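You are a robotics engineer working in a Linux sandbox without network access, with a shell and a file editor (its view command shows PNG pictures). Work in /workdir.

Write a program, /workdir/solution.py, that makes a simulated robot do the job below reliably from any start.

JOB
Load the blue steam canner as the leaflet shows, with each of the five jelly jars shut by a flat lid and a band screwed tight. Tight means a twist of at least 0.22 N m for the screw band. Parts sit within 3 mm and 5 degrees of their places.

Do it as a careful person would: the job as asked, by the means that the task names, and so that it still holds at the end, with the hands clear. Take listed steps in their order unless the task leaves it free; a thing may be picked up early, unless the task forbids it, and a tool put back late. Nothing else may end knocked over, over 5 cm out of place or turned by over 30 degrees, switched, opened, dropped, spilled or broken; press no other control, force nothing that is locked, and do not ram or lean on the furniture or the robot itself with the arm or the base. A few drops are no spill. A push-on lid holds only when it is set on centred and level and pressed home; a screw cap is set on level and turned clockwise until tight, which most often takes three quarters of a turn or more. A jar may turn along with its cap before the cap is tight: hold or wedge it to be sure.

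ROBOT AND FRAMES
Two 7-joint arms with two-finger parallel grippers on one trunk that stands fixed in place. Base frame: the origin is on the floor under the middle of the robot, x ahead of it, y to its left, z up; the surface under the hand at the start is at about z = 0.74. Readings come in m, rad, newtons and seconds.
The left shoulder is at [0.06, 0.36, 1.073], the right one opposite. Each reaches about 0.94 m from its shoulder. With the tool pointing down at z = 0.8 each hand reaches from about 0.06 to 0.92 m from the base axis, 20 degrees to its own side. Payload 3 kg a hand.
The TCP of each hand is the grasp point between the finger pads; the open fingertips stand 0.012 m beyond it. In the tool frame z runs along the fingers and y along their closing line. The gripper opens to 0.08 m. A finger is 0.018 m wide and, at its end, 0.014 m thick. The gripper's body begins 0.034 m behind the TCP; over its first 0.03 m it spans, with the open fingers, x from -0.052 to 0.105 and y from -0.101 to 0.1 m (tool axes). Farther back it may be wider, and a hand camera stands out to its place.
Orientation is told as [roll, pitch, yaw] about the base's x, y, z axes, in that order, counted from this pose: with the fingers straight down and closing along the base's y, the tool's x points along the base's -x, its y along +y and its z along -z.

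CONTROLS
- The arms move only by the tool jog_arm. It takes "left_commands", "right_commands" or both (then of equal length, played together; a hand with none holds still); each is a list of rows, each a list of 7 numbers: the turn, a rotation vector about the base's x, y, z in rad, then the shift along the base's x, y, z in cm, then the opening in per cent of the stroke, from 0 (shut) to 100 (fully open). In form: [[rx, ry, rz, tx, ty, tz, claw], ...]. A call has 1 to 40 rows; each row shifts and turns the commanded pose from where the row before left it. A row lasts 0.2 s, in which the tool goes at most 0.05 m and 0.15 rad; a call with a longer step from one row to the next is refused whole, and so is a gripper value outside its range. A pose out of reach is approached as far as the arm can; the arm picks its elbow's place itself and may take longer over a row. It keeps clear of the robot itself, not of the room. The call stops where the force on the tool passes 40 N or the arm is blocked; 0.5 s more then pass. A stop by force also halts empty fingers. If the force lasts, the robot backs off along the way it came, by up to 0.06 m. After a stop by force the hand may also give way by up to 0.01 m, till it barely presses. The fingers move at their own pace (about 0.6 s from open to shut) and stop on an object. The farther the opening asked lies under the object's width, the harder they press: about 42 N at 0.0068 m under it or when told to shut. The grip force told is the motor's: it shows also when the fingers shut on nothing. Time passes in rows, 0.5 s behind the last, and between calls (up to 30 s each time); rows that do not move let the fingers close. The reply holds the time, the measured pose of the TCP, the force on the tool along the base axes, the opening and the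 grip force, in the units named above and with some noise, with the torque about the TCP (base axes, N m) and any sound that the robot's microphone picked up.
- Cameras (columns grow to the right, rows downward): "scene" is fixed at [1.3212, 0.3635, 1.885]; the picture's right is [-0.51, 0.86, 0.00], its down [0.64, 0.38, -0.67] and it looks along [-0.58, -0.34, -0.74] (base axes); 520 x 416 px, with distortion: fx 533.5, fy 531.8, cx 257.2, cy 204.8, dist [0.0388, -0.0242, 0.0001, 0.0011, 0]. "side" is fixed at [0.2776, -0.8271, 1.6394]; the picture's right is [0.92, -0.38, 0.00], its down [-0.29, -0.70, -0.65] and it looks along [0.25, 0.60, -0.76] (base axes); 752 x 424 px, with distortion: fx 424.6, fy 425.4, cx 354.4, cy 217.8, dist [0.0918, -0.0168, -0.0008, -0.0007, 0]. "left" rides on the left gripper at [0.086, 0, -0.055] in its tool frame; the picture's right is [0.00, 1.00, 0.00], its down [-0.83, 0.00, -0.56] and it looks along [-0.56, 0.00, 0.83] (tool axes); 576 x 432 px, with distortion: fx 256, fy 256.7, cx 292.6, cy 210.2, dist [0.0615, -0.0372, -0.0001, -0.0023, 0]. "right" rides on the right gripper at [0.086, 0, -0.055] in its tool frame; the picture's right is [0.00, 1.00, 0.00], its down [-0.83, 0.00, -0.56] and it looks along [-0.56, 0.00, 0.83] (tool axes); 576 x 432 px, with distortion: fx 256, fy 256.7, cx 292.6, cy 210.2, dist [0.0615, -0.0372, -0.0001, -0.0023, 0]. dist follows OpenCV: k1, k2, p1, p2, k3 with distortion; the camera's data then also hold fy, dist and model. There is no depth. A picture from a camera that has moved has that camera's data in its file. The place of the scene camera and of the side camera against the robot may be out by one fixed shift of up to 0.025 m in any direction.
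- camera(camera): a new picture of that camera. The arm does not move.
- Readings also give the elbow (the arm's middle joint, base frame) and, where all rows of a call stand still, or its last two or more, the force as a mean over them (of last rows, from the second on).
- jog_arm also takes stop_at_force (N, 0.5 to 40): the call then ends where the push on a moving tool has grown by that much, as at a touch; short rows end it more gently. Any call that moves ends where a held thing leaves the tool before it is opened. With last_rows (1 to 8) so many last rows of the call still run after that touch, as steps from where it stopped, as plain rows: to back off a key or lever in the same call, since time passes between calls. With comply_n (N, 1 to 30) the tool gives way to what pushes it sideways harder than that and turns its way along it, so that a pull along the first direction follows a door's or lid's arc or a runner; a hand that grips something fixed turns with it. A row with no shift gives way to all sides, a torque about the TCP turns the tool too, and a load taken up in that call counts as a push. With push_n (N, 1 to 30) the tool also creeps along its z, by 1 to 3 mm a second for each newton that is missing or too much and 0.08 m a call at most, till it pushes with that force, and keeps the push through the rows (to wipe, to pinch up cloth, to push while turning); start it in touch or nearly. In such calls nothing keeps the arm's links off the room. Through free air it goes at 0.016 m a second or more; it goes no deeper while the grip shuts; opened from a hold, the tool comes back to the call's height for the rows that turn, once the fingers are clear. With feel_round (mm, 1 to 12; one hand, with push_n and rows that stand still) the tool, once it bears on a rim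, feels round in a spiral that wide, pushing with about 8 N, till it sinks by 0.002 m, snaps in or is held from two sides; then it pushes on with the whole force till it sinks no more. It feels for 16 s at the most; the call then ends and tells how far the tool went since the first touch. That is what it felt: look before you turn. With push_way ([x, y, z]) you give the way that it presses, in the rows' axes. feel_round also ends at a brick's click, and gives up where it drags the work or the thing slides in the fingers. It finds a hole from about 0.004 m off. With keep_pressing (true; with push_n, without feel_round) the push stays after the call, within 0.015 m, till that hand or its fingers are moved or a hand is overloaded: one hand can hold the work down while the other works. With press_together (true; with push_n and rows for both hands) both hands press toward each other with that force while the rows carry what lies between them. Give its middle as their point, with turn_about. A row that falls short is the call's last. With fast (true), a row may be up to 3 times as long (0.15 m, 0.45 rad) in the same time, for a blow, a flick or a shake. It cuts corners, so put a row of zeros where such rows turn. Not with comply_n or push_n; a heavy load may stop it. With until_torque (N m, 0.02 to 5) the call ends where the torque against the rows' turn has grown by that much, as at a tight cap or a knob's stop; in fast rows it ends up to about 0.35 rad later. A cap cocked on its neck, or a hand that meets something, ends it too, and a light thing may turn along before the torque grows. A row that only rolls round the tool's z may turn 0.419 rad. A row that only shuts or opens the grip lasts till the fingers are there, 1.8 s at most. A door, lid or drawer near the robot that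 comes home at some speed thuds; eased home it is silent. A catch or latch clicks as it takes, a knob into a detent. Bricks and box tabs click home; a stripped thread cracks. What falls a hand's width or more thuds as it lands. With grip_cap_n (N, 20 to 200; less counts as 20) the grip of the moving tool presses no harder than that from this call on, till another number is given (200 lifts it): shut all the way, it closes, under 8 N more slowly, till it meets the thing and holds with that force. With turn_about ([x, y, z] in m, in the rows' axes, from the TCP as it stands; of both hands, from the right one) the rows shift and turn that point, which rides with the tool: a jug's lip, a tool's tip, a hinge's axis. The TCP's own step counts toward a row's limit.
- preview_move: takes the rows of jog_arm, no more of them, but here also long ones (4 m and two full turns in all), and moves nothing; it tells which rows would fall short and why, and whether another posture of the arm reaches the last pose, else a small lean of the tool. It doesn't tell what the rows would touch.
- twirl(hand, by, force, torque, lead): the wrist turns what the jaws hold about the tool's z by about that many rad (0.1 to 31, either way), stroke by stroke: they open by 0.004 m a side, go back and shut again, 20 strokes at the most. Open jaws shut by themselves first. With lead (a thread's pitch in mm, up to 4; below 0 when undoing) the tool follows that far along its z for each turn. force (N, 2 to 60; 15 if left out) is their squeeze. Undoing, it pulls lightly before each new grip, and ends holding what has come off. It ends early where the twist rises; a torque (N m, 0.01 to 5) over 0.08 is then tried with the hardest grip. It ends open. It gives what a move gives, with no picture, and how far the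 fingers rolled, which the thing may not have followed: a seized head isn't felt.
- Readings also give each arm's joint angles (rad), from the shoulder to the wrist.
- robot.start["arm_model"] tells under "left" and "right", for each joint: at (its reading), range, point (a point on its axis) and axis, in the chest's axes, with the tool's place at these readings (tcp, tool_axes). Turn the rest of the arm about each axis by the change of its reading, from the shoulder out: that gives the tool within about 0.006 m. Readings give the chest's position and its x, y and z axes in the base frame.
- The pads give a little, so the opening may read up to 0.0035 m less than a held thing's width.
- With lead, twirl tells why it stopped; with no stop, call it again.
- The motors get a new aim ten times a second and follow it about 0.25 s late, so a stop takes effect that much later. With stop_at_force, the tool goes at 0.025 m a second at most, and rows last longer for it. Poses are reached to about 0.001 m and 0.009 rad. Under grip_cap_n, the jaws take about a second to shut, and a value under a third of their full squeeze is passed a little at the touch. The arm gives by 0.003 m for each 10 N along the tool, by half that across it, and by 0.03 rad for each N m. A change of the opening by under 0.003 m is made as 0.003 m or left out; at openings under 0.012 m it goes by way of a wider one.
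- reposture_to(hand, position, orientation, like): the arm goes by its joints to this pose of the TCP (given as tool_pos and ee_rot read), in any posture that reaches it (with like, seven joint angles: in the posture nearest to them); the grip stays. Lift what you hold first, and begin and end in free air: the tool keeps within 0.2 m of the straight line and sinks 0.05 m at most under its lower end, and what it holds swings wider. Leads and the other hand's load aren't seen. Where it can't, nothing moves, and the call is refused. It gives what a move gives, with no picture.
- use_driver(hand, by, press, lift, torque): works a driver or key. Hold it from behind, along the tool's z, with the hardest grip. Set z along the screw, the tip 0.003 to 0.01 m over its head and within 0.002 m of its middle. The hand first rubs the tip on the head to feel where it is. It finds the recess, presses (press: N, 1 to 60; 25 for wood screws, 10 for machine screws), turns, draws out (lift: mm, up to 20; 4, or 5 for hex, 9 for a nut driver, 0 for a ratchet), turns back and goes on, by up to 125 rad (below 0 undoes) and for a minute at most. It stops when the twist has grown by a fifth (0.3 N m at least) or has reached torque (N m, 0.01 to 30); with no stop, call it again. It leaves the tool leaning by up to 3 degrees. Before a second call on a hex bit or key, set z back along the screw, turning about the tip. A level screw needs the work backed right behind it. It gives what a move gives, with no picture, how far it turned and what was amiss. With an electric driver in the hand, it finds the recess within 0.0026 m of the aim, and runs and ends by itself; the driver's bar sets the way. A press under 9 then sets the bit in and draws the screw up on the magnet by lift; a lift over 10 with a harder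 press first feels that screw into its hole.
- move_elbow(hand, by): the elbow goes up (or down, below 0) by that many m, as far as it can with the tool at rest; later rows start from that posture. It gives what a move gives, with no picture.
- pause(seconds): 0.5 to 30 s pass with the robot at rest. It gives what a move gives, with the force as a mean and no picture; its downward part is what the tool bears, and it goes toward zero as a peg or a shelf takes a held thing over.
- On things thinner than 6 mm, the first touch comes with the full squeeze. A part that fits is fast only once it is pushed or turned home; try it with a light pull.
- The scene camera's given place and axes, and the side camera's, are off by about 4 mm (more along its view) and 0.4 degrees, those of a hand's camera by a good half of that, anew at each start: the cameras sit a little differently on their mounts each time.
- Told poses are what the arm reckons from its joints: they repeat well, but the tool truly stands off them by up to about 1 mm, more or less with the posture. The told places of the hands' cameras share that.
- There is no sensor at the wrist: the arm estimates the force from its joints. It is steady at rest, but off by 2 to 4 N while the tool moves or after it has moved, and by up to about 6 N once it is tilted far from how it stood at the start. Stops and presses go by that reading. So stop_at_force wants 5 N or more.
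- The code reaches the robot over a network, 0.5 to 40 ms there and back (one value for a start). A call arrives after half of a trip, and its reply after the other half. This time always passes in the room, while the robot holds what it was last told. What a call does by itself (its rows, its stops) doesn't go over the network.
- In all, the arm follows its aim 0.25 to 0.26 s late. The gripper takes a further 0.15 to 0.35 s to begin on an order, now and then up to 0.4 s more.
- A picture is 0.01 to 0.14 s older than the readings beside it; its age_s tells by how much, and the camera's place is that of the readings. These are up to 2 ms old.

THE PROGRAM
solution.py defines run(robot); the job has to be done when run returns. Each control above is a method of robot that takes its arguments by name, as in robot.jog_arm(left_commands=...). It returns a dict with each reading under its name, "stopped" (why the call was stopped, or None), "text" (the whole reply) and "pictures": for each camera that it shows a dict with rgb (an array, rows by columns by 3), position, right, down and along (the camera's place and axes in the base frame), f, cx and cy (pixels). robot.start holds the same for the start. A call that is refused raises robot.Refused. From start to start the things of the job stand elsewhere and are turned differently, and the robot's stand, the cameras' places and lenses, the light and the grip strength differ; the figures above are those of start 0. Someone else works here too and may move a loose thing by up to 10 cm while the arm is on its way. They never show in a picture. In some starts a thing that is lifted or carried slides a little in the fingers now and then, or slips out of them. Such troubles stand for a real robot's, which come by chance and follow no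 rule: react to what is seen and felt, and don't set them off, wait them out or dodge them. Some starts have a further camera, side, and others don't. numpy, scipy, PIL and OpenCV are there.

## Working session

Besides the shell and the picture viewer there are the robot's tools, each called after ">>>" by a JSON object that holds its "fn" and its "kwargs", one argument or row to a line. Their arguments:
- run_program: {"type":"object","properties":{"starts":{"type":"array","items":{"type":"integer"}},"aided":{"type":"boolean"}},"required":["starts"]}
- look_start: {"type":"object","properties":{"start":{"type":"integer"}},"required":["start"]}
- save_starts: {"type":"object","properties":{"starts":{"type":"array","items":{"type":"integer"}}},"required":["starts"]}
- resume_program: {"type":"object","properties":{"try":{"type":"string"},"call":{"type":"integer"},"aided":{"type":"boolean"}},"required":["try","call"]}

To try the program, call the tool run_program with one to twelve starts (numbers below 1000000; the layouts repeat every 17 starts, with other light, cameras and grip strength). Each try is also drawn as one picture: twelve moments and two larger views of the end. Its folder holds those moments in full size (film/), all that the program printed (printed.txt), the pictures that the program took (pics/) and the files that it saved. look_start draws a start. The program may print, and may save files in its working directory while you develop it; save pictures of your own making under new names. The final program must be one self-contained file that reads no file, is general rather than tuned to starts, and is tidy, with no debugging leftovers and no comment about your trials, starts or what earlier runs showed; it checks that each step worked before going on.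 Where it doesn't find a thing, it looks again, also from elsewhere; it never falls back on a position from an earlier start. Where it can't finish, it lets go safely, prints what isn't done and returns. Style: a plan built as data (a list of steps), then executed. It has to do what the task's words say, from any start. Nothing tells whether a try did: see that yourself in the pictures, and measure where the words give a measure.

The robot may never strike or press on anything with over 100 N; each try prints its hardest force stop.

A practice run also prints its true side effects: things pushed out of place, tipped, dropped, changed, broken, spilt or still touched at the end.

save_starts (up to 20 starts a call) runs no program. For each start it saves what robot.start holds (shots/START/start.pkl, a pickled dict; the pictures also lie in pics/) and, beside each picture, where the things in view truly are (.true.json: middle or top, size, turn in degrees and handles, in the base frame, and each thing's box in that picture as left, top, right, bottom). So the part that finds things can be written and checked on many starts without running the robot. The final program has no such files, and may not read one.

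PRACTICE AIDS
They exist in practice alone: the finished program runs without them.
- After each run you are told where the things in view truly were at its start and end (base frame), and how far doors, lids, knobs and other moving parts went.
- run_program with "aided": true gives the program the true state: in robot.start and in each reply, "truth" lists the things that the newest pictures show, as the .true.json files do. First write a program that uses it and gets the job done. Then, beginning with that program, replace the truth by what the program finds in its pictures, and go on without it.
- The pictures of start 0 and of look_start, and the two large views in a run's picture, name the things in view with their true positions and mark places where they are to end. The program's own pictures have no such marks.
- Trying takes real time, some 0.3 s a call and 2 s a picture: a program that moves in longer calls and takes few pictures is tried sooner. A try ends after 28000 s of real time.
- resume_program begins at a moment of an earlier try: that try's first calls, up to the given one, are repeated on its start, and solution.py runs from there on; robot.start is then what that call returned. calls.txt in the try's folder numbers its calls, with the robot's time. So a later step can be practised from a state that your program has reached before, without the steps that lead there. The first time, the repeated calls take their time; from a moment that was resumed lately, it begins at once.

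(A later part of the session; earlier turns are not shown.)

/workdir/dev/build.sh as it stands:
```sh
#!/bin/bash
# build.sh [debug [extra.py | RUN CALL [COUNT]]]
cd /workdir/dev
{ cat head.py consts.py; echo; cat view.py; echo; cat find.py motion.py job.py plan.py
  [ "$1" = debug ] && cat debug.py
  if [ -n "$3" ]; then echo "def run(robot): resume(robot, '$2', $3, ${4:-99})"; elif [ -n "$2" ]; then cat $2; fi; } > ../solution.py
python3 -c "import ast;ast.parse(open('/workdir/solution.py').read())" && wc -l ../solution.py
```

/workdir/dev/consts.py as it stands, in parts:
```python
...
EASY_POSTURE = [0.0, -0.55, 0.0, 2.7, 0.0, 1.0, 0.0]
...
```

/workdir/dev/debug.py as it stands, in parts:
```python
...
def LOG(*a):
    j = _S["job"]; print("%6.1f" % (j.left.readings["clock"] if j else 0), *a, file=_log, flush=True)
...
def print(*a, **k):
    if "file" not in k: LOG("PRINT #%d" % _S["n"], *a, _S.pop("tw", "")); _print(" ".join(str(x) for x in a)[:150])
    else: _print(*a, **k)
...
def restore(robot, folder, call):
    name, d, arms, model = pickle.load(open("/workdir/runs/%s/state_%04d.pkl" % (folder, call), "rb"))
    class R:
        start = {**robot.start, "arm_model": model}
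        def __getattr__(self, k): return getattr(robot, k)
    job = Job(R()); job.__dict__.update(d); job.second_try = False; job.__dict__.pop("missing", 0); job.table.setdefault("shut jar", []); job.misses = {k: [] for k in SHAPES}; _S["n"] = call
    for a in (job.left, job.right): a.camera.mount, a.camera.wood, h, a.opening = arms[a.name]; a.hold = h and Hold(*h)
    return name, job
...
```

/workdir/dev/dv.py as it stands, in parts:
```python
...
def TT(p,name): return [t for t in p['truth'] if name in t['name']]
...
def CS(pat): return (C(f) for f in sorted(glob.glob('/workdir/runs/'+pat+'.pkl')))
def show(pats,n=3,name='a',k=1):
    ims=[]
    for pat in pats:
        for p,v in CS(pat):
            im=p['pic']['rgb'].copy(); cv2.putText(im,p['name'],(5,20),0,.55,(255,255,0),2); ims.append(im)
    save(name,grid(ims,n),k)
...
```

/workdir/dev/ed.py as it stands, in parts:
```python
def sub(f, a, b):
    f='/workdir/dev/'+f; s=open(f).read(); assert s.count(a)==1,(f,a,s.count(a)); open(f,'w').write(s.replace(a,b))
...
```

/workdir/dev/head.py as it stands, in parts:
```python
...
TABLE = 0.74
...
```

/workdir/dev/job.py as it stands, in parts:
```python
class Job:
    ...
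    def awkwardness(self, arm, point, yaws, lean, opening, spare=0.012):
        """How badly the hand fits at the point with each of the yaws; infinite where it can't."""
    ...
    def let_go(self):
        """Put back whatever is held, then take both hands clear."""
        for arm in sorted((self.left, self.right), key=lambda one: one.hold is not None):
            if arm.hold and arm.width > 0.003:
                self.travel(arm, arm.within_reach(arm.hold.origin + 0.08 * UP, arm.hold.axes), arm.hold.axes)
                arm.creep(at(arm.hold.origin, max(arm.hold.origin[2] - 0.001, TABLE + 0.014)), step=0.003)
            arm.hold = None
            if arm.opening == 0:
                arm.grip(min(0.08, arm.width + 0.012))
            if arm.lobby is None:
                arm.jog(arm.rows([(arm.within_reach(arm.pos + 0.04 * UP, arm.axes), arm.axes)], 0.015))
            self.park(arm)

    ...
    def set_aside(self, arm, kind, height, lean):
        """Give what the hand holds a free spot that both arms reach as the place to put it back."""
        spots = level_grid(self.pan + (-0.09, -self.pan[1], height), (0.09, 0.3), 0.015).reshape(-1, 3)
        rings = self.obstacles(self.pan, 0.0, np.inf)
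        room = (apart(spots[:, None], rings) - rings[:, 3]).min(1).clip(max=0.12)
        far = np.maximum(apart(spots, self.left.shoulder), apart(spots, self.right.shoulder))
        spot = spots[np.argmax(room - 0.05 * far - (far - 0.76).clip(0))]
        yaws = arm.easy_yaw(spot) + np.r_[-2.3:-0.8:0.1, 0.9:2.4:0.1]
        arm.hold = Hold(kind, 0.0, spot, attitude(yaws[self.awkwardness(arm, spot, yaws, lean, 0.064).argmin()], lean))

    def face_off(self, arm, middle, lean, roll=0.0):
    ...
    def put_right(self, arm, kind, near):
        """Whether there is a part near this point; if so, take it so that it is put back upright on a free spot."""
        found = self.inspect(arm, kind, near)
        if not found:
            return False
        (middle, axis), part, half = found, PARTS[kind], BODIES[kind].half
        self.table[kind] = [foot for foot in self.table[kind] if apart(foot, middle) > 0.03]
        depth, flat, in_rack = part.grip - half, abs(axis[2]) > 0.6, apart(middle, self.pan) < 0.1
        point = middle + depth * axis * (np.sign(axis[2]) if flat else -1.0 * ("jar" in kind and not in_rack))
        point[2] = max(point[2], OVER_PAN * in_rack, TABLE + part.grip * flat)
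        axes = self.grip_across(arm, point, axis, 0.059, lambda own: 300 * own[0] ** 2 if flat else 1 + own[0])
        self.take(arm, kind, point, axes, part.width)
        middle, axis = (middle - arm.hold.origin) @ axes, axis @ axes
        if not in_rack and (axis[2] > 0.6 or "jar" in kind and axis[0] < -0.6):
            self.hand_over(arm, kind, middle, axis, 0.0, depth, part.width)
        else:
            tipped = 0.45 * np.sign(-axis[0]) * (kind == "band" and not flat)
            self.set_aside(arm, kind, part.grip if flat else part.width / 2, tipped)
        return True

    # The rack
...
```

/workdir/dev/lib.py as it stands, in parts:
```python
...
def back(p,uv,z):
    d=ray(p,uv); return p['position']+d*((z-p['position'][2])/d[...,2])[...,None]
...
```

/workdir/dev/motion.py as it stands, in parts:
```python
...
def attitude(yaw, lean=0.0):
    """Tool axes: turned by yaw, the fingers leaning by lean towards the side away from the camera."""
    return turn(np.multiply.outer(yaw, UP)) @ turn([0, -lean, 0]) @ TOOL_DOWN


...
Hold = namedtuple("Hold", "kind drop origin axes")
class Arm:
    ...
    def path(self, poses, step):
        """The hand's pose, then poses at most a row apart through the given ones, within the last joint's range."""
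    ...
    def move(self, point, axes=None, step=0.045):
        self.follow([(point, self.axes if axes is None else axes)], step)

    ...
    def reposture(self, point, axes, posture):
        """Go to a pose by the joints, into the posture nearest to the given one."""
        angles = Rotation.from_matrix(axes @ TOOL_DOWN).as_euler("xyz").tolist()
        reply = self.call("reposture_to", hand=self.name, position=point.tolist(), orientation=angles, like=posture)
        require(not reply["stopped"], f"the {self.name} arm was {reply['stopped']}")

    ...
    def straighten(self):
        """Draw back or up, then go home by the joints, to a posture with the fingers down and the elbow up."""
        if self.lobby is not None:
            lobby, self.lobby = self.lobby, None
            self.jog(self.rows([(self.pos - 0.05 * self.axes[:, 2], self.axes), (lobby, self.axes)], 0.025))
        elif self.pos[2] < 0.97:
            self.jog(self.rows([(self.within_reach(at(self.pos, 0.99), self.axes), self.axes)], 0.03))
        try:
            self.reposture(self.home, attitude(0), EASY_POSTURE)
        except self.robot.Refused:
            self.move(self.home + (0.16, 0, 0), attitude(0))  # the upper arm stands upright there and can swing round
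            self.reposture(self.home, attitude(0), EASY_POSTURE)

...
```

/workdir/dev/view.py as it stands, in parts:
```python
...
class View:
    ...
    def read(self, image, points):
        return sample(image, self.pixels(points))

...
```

```bash
cd /workdir/dev; cat > x9.py <<'EOF'
def run(robot):
    name, job = restore(robot, "045_start74", 145); _S["n"] = 245
    job.left.opening = 0.0
    LOG(job.left.pos, job.left.read("joint angles"), job.left.width)
    job.left.straighten()
    print("ok", job.left.pos.round(3), job.left.read("joint angles").round(2), job.left.width)
EOF
./build.sh debug x9.py; sed -n '243,247p' ../runs/045_start74/calls.txt
```

```text
1582 ../solution.py
243 455.4 s jog_arm
244 456.7 s jog_arm
245 464.2 s jog_arm
246 465.4 s jog_arm
247 466.6 s jog_arm
```

>>> {"fn": "resume_program", "kwargs": {
  "try": "045_start74",
  "call": 245,
  "aided": true
}}

```text
start 74: the program crashed; ended at 466 s after 3 calls; force stops 0; side effects: jc jar is still touched; picture: runs/049_start74/film.png
truly, at the start (base frame, m): canner pan middle [0.81, -0.09, 0.759], turned -90.0 degrees; jar rack middle [0.859, -0.407, 0.771], turned -90.0 degrees; small jelly jar middle [0.656, 0.282, 0.769], turned 85.0 degrees; flat sealing lid middle [0.609, -0.244, 0.76], turned -89.0 degrees; small jelly jar middle [0.561, 0.099, 0.769], turned -2.0 degrees; flat sealing lid middle [0.61, -0.307, 0.76], turned -89.0 degrees; small jelly jar middle [0.655, 0.118, 0.769], turned 115.0 degrees; flat sealing lid middle [0.61, -0.37, 0.76], turned -89.0 degrees; small jelly jar middle [0.617, -0.043, 0.769], turned -10.0 degrees; flat sealing lid middle [0.611, -0.433, 0.76], turned -89.0 degrees; small jelly jar middle [0.843,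 0.1, 0.769], turned 150.0 degrees; flat sealing lid middle [0.612, -0.496, 0.76], turned -89.0 degrees; glass canner dome middle [0.876, 0.301, 0.787], turned 23.0 degrees; dial thermometer middle [0.92, -0.306, 0.768], turned 61.0 degrees; screw band middle [0.636, -0.14, 0.746], turned -109.0 degrees; screw band middle [0.7, -0.281, 0.746], turned -110.0 degrees
truly, at the end (base frame, m): canner pan middle [0.811, -0.09, 0.759], turned -90.0 degrees; jar rack middle [0.812, -0.09, 0.775], turned -157.0 degrees; small jelly jar middle [0.858, -0.051, 0.784], turned -6.0 degrees; flat sealing lid middle [0.609, -0.244, 0.76], turned -89.0 degrees; small jelly jar middle [0.798, -0.148, 0.784], turned 133.0 degrees; flat sealing lid middle [0.61, -0.307, 0.76], turned -89.0 degrees; small jelly jar middle [0.598, 0.42, 1.05], turned -90.0 degrees; flat sealing lid middle [0.61, -0.37, 0.76], turned -89.0 degrees; small jelly jar middle [0.864, -0.121, 0.784], turned 168.0 degrees; flat sealing lid middle [0.611, -0.433, 0.76], turned -89.0 degrees; small jelly jar middle [0.843, 0.1, 0.769], turned 150.0 degrees; flat sealing lid middle [0.612, -0.496, 0.76], turned -89.0 degrees; glass canner dome middle [0.876, 0.301, 0.787], turned 23.0 degrees; dial thermometer middle [0.916, -0.308, 0.763], turned 53.0 degrees; screw band middle [0.636, -0.14, 0.746], turned -109.0 degrees; screw band middle [0.7, -0.281, 0.746], turned -110.0 degrees
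Traceback (most recent call last):
  File "solution.py", line 624, in straighten
    self.reposture(self.home, attitude(0), EASY_POSTURE)
    ~~~~~~~~~~~~~~^^^^^^^^^^^^^^^^^^^^^^^^^^^^^^^^^^^^^^
  File "solution.py", line 606, in reposture
    reply = self.call("reposture_to", hand=self.name, position=point.tolist(), orientation=angles, like=posture)
  File "solution.py", line 1487, in __call
    try: r = _call(self, control, **k); _S["n"] += 1
             ~~~~~^^^^^^^^^^^^^^^^^^^^
  File "solution.py", line 532, in call
    reply = getattr(self.robot, control)(**arguments)
Refused: it found no way there; nothing moved

During handling of the above exception, another exception occurred:

Traceback (most recent call last):
  File "solution.py", line 1581, in run
    job.left.straighten()
    ~~~~~~~~~~~~~~~~~~~^^
  File "solution.py", line 627, in straighten
    self.reposture(self.home, attitude(0), EASY_POSTURE)
    ~~~~~~~~~~~~~~^^^^^^^^^^^^^^^^^^^^^^^^^^^^^^^^^^^^^^
  File "solution.py", line 606, in reposture
    reply = self.call("reposture_to", hand=self.name, position=point.tolist(), orientation=angles, like=posture)
  File "solution.py", line 1487, in __call
    try: r = _call(self, control, **k); _S["n"] += 1
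             ~~~~~^^^^^^^^^^^^^^^^^^^^
  File "solution.py", line 532, in call
    reply = getattr(self.robot, control)(**arguments)
Refused: it found no way there; nothing moved
```

```bash
cd /workdir; dev/lg 047_start97 781 900 200 | head -24; grep find_loose runs/047_start97/log.txt | grep shut | head -4; echo; dev/lg 048_start96 865 905 170 | grep -v repost; echo; cat runs/049_start74/log.txt | cut -c1-200 | head -5
```

```text
1401.8 STEP #795 band 4 tight
1427.0 #802 find_body shut jar 0.12 [ 0.8606 -0.1194 0.7669] tilt 92.1 true [0.816, -0.163, 0.784] tilt 0
1427.0 PRINT #802 band 4 tight: the right hand has no room or reach there 
1439.4 #807 right reposture [ 0.42 -0.42 1.05] [-0.1 -0.6 -0.1 2.7 -0.1 1. -0.1] 
1473.2 #824 locate shut jar NONE near [ 0.7017 -0.1512 0.755 ] true [0.754, -0.198] z0.755 yaw 53 tilt 0
1478.0 #826 locate shut jar NONE near [ 0.7017 -0.1512 0.755 ] true [0.754, -0.198] z0.755 yaw 53 tilt 0
1478.0 #827 choose [right [[ 0.6641 -0.4172 0.79 ]] [ 0.7017 -0.1512 0.805 ] 0.0620 0.2000] -> [0 A(0.73,0.07) A(0.21,0.07)] 
1481.6 #829 locate shut jar NONE near [ 0.6641 -0.4172 0.74 ] true [0.754, -0.198] z0.755 yaw 53 tilt 0
1485.8 #831 locate shut jar [ 0.6699 -0.4187] moved [ 5.8 -1.6] fit 0.31 err [ -84.1 -220.7] z0.755 tilt 0
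1490.2 #833 locate shut jar NONE near [ 0.6699 -0.4187 0.74 ] true [0.754, -0.198] z0.755 yaw 53 tilt 0
1494.6 #835 locate shut jar NONE near [ 0.6699 -0.4187 0.74 ] true [0.754, -0.198] z0.755 yaw 53 tilt 0
1501.2 #837 locate shut jar NONE near [ 0.6699 -0.4187 0.74 ] true [0.754, -0.198] z0.755 yaw 53 tilt 0
1515.0 #845 find_body shut jar 0.20 [ 0.6974 -0.4459 0.7665] tilt 82.7 true [0.754, -0.198, 0.784] tilt 0
1515.0 PRINT #845 band 4 tight: the shut jar isn't where it was 
1559.9 #866 locate shut jar NONE near [ 0.7017 -0.1512 0.755 ] true [0.754, -0.198] z0.755 yaw 53 tilt 0
1564.7 #868 locate shut jar NONE near [ 0.7017 -0.1512 0.755 ] true [0.754, -0.198] z0.755 yaw 53 tilt 0
1583.8 #875 find_body shut jar 0.13 [ 0.8614 -0.1204 0.7668] tilt 91.8 true [0.816, -0.163, 0.784] tilt 0
1583.8 PRINT #875 band 4 tight: the right hand has no room or reach there 
1595.8 #880 right reposture [ 0.42 -0.42 1.05] [-0.1 -0.6 -0.1 2.7 -0.1 1. -0.1] 
1626.7 #896 left reposture [0.42 0.42 1.05] [-0.1 -0.6 -0.1 2.7 -0.1 1. -0.1] 
1631.6 #898 locate shut jar NONE near [ 0.7017 -0.1512 0.755 ] true [0.754, -0.198] z0.755 yaw 53 tilt 0
1636.4 #900 locate shut jar NONE near [ 0.7017 -0.1512 0.755 ] true [0.754, -0.198] z0.755 yaw 53 tilt 0
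1401.8 #795 find_loose [shut jar 1] -> [[ 0.8781 -0.1412  0.74  ]] 
1462.8 #821 find_loose [shut jar 1] -> [[ 0.6641 -0.4172  0.74  ]] 
1548.9 #863 find_loose [shut jar 1] -> [[ 0.8761 -0.1412  0.74  ]] 
1619.1 #894 find_loose [shut jar 1] -> [[ 0.8741 -0.1012  0.74  ]] 

1452.7 #869 gauge [ 0.0141 -0. 0.0265] [ 0.4713 -0.0014 0.882 ] -> [ 0.0142 -0. 0.0272] [0.45 0.0095 0.893 ] [ 0.509 -0.0172 1.0036] tilt 102.7 true [0.509, -0.017, 1.004
1459.9 #873 grasp [left thermometer [0.5087 0.0037 0.9988] 0.0392] -> at [0.5087 0.0034 0.9992] w 0.0385 true [0.509, -0.017] z0.975 yaw -50 tilt 104
1461.2 #874 set_aside [left thermometer 0.0370 0.6000] -> [[0.4994 0.21 0.777 ] A(-2.01,0.60)]
1470.2 #880 gauge [0.0003 0.0003 0.0025] [-0.0298 -0.0146 -0.9994] -> [ 0.0005 -0.0012 0.0032] [ 0.0208 -0.0455 -0.9987] [ 0.5081 -0.0176 1.0044] tilt 105.5 true [0.508, 
1492.1 #888 locate dome [0.6802 0.0579] moved [ 0.3 -0.4] fit 0.52 err [0.2 0.9] z0.768 tilt 0
1497.3 #892 left {f6} [0.6818 0.0575 0.9047] yaw -1.26 F [ 0.5 -0.9 2.5] T [0.12 0.12 0.2 ] w 0.0382 touch6
1507.7 #893 left {'push_n': 8, 'feel_round': 5, 'push_way': [0, 0, -1]} [0.6844 0.0521 0.8695] yaw -1.26 F [-0.1 -0.3 1. ] T [0.14 0.18 0.05] w 0.0382 stopped in row 3 (l
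1511.5 #897 locate dial [0.6815 0.0612] moved [1.3 3.3] fit 0.47 err [-0.5 2.2] z0.826 tilt 0
1511.5 #897 insert_meter [left [ 0.0005 -0.0012 0.0032] [ 0.0208 -0.0455 -0.9987]] -> True true [0.682, 0.059, 0.849] tilt 0
1519.2 PRINT #901 resumed: True 

 464.2 [0.42   0.4195 1.0495] [-2.435  0.784  2.34   2.63  -0.578  1.183  0.318] 0.0511
 464.2    REFUSED left [0.42   0.4195 1.0495] [-2.435  0.784  2.34   2.63  -0.578  1.183  0.318] [0.42 0.42 1.05] [0. 0. 0.] it found no way there; nothing moved
 466.0    REFUSED left [0.581  0.4197 1.0504] [-1.92   0.187  1.845  2.176 -0.208  1.025  0.04 ] [0.42 0.42 1.05] [0. 0. 0.] it found no way there; nothing moved
```

```bash
cd /workdir; python3 -c "
import sys; sys.path.insert(0,'dev')
from dv import *
for r in ('045_start97/c07[7-9]*_survey','045_start97/c08[23]*_survey','047_start97/c07[7-9]*_survey'):
  for p,v in CS(r): print(p['name'][:14],p['state']['clock'],[(t['centre'],t['tilt'],t['yaw']) for t in TT(p,'jelly') if t['tilt']>20 or t['centre'][0]<.65])
show(['047_start97/c07[89]*_survey'],3,k=.7)
"; sed -n '773,783p' runs/045_start97/calls.txt | tr '\n' ';'; sed -n '773,783p' runs/047_start97/calls.txt | tr '\n' ';'
```

```text
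045_97/c0783_b 1377.6 [([0.575, 0.012, 0.766], 90, 120.0)]
045_97/c0786_b 1382.7 [([0.575, 0.012, 0.766], 90, 120.0)]
045_97/c0788_b 1384.9 [([0.575, 0.012, 0.766], 90, 120.0)]
045_97/c0790_b 1388.1 [([0.575, 0.012, 0.766], 90, 120.0)]
045_97/c0793_b 1395.3 [([0.575, 0.012, 0.766], 90, 120.0)]
045_97/c0795_b 1398.5 [([0.575, 0.012, 0.766], 90, 120.0)]
045_97/c0831_b 1481.8 [([0.575, 0.012, 0.766], 90, 120.0)]
045_97/c0834_b 1486.9 [([0.575, 0.012, 0.766], 90, 120.0)]
045_97/c0836_b 1489.1 [([0.575, 0.012, 0.766], 90, 120.0)]
045_97/c0838_b 1492.3 [([0.575, 0.012, 0.766], 90, 120.0)]
047_97/c0783__ 1380.9 []
047_97/c0786__ 1386.0 []
047_97/c0788__ 1388.2 []
047_97/c0790__ 1391.5 []
047_97/c0793__ 1398.6 []
047_97/c0795__ 1401.8 []
773 1354.0 s jog_arm;774 1355.2 s jog_arm;775 1356.3 s jog_arm;776 1360.4 s jog_arm;777 1365.9 s jog_arm;778 1367.0 s jog_arm;779 1368.2 s jog_arm;780 1373.1 s jog_arm;781 1375.0 s reposture_to;782 1377.6 s jog_arm;783 1377.6 s camera;773 1356.5 s jog_arm;774 1357.6 s jog_arm;775 1358.8 s jog_arm;776 1362.9 s jog_arm;777 1368.8 s jog_arm;778 1370.1 s jog_arm;779 1371.3 s jog_arm;780 1376.2 s jog_arm;781 1378.3 s reposture_to;782 1380.9 s jog_arm;783 1380.9 s camera;
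```

View /workdir/v/a.png

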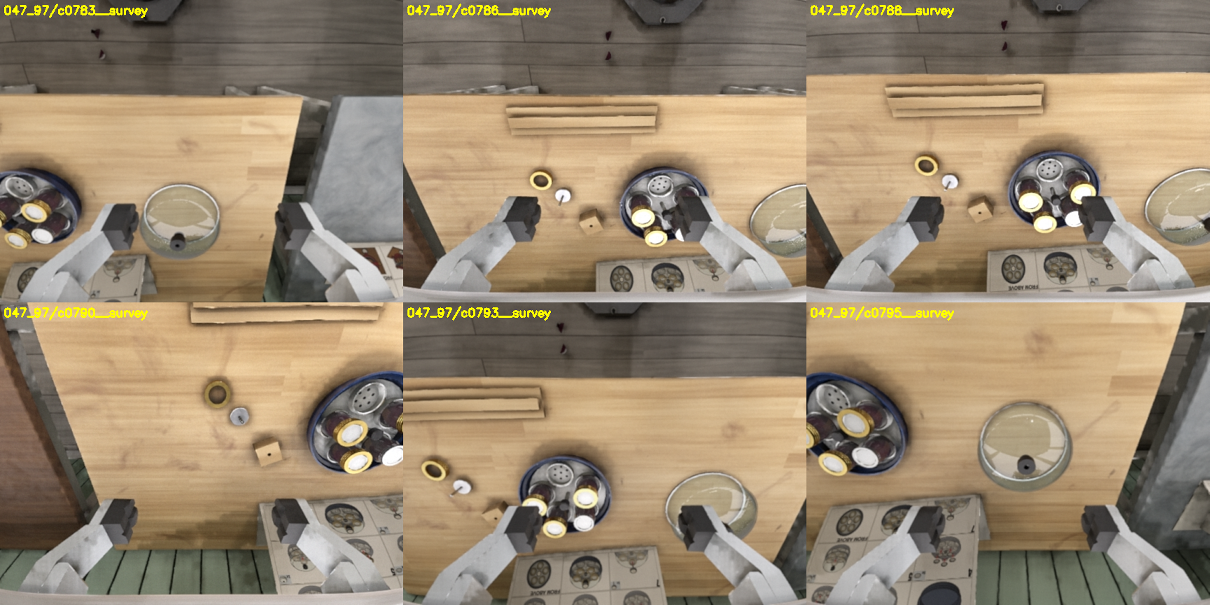

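```bash
cd /workdir/dev; cat kin.py | cut -c1-220; cat > x9.py <<'EOF'
def run(robot):
    name, job = restore(robot, "045_start74", 145); _S["n"] = 245
    a = job.left; a.opening = 0.0
    def tr(tag, p, like):
        try: a.reposture(np.array(p), attitude(0), like); r = "ok"
        except robot.Refused as e: r = "refused"
        print(tag, r, a.pos.round(2), a.read("joint angles").round(2), a.width); return r == "ok"
    a.move(a.home + (0.16, 0, 0), attitude(0))
    if not tr("same", a.pos, EASY_POSTURE):
        a.move(a.home + (0.2, -0.06, 0), attitude(0)); print(a.read("joint angles").round(2))
        if not tr("further", a.pos, EASY_POSTURE):
            q = a.read("joint angles")
            for s in (0.25, 0.5, 0.75, 1): tr("step", a.pos, (q + s * (np.array([0, 0, 0, 2.2, 0, 1, 0]) - q)).tolist())
    tr("home", a.home, EASY_POSTURE)
EOF
./build.sh debug x9.py
```

```text
import numpy as np
from scipy.spatial.transform import Rotation as Rot
from scipy.optimize import least_squares
class Arm:
    def __init__(s,st,h):
        m=st['arm_model'][h]; s.at=np.array(m['at']); s.rng=np.array(m['range']); s.pt=np.array(m['point'])+st['chest position']; s.ax=np.array(m['axis']); s.ax/=np.linalg.norm(s.ax,axis=1)[:,None]
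        s.tcp=np.array(m['tcp'])+st['chest position']; s.R=np.array(m['tool_axes']).T
    def fk(s,q,pts=False):
        R=np.eye(3); t=np.zeros(3); P=[]; A=[]
        for i in range(7):
            P.append(R@s.pt[i]+t); A.append(R@s.ax[i])
            Q=Rot.from_rotvec(s.ax[i]*(q[i]-s.at[i])).as_matrix(); t=t+R@(s.pt[i]-Q@s.pt[i]); R=R@Q
        return (R@s.tcp+t,R@s.R,np.array(P),np.array(A)) if pts else (R@s.tcp+t,R@s.R)
    def ik(s,p,R,q0,margin=0.1,w=0.002):
        def f(q):
            a,b=s.fk(q); return np.r_[a-p,0.3*Rot.from_matrix(b@R.T).as_rotvec(),w*(q-q0)]
        lo,hi=s.rng[:,0]+margin,s.rng[:,1]-margin
        r=least_squares(f,np.clip(q0,lo+1e-3,hi-1e-3),bounds=(lo,hi)); return r.x,np.linalg.norm(r.fun[:6])
1590 ../solution.py
```

>>> {"fn": "resume_program", "kwargs": {
  "try": "045_start74",
  "call": 245
}}

```text
start 74: the program ran to its end; ended at 471 s after 9 calls; force stops 0; side effects: jc jar is still touched; picture: runs/050_start74/film.png
truly, at the start (base frame, m): canner pan middle [0.81, -0.09, 0.759], turned -90.0 degrees; jar rack middle [0.859, -0.407, 0.771], turned -90.0 degrees; small jelly jar middle [0.656, 0.282, 0.769], turned 85.0 degrees; flat sealing lid middle [0.609, -0.244, 0.76], turned -89.0 degrees; small jelly jar middle [0.561, 0.099, 0.769], turned -2.0 degrees; flat sealing lid middle [0.61, -0.307, 0.76], turned -89.0 degrees; small jelly jar middle [0.655, 0.118, 0.769], turned 115.0 degrees; flat sealing lid middle [0.61, -0.37, 0.76], turned -89.0 degrees; small jelly jar middle [0.617, -0.043, 0.769], turned -10.0 degrees; flat sealing lid middle [0.611, -0.433, 0.76], turned -89.0 degrees; small jelly jar middle [0.843, 0.1, 0.769], turned 150.0 degrees; flat sealing lid middle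 [0.612, -0.496, 0.76], turned -89.0 degrees; glass canner dome middle [0.876, 0.301, 0.787], turned 23.0 degrees; dial thermometer middle [0.92, -0.306, 0.768], turned 61.0 degrees; screw band middle [0.636, -0.14, 0.746], turned -109.0 degrees; screw band middle [0.7, -0.281, 0.746], turned -110.0 degrees
truly, at the end (base frame, m): canner pan middle [0.811, -0.09, 0.759], turned -90.0 degrees; jar rack middle [0.812, -0.09, 0.775], turned -157.0 degrees; small jelly jar middle [0.858, -0.051, 0.784], turned -6.0 degrees; flat sealing lid middle [0.609, -0.244, 0.76], turned -89.0 degrees; small jelly jar middle [0.798, -0.148, 0.784], turned 133.0 degrees; flat sealing lid middle [0.61, -0.307, 0.76], turned -89.0 degrees; small jelly jar middle [0.437, 0.42, 1.049], turned -90.0 degrees; flat sealing lid middle [0.61, -0.37, 0.76], turned -89.0 degrees; small jelly jar middle [0.864, -0.121, 0.784], turned 168.0 degrees; flat sealing lid middle [0.611, -0.433, 0.76], turned -89.0 degrees; small jelly jar middle [0.843, 0.1, 0.769], turned 150.0 degrees; flat sealing lid middle [0.612, -0.496, 0.76], turned -89.0 degrees; glass canner dome middle [0.876, 0.301, 0.787], turned 23.0 degrees; dial thermometer middle [0.916, -0.308, 0.763], turned 53.0 degrees; screw band middle [0.636, -0.14, 0.746], turned -109.0 degrees; screw band middle [0.7, -0.281, 0.746], turned -110.0 degrees
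same refused [0.58 0.42 1.05] [-1.92  0.19  1.84  2.18 -0.21  1.02  0.04] 0.0511
[-1.89 -0.2   1.84  2.05  0.22  1.05 -0.16]
further refused [0.62 0.36 1.05] [-1.89 -0.2   1.84  2.05  0.22  1.05 -0.16] 0.0511
step refused [0.62 0.36 1.05] [-1.89 -0.2   1.84  2.05  0.22  1.05 -0.16] 0.0511
step refused [0.62 0.36 1.05] [-1.89 -0.2   1.84  2.05  0.22  1.05 -0.16] 0.0511
step refused [0.62 0.36 1.05] [-1.89 -0.2   1.84  2.05  0.22  1.05 -0.16] 0.0511
step refused [0.62 0.36 1.05] [-1.89 -0.2   1.84  2.05  0.22  1.05 -0.16] 0.0511
home ok [0.42 0.42 1.05] [-0.07 -0.55 -0.09  2.66 -0.05  1.03 -0.12] 0.0511
```

```bash
cd /workdir/dev; python3 - <<'EOF'
from ed import *
sub('motion.py','''        try:
            self.reposture(self.home, attitude(0), EASY_POSTURE)
        except self.robot.Refused:
            self.move(self.home + (0.16, 0, 0), attitude(0))  # the upper arm stands upright there and can swing round
            self.reposture(self.home, attitude(0), EASY_POSTURE)
''','''        for ahead, inward in ((0.2, 0.06), (0.15, 0.16), (0.0, 0.0)):
            try:
                return self.reposture(self.home, attitude(0), EASY_POSTURE)
            except self.robot.Refused:
                self.move(self.home + (ahead, -self.side * inward, 0.0), attitude(0))
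''')
sub('motion.py','''        """Draw back or up, then go home by the joints, to a posture with the fingers down and the elbow up."""''',
'''        """Draw back or up, then go home by the joints, fingers down and elbow up; failing that, from elsewhere."""''')
sub('job.py','''        """Give what the hand holds a free spot that both arms reach as the place to put it back."""''',
'''        """Give what the hand holds a free spot to be put back on, turned so that it can't roll to the table's front."""''')
sub('job.py','''        arm.hold = Hold(kind, 0.0, spot, attitude(yaws[self.awkwardness(arm, spot, yaws, lean, 0.064).argmin()], lean))
''','''        costs = self.awkwardness(arm, spot, yaws, lean, 0.064) + np.sin(yaws) ** 2
        arm.hold = Hold(kind, 0.0, spot, attitude(yaws[costs.argmin()], lean))
''')
sub('job.py','''        else:
            tipped = 0.45 * np.sign(-axis[0]) * (kind == "band" and not flat)
            self.set_aside(arm, kind, part.grip if flat else part.width / 2, tipped)
''','''        elif flat:
            self.set_aside(arm, kind, part.grip, 0.0)
        else:
            lean = 0.45 * np.sign(-axis[0]) if kind == "band" else np.clip(np.arctan(-axis[2] / axis[0]), -0.35, 0.6)
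            self.set_aside(arm, kind, part.width / 2, lean)
''')
sub('job.py','max(arm.hold.origin[2] - 0.001, TABLE + 0.014)','max(arm.hold.origin[2] - 0.006, TABLE + 0.014)')
EOF
./build.sh debug; awk 'length>120' head.py consts.py view.py find.py motion.py job.py plan.py; grep -n "truth" debug.py | head -3 | cut -c1-100
```

```text
1579 ../solution.py
18:    ts = [t for t in _S["job"].left.readings.get("truth", []) if _N.get(kind, "?") in t["name"]]
36:        pickle.dump({"pic": pic, "truth": r.get("truth"), "mount": self.camera.mount, "wood": sel
37:                     "state": {a: b for a, b in self.readings.items() if a not in ("pictures", "a
```

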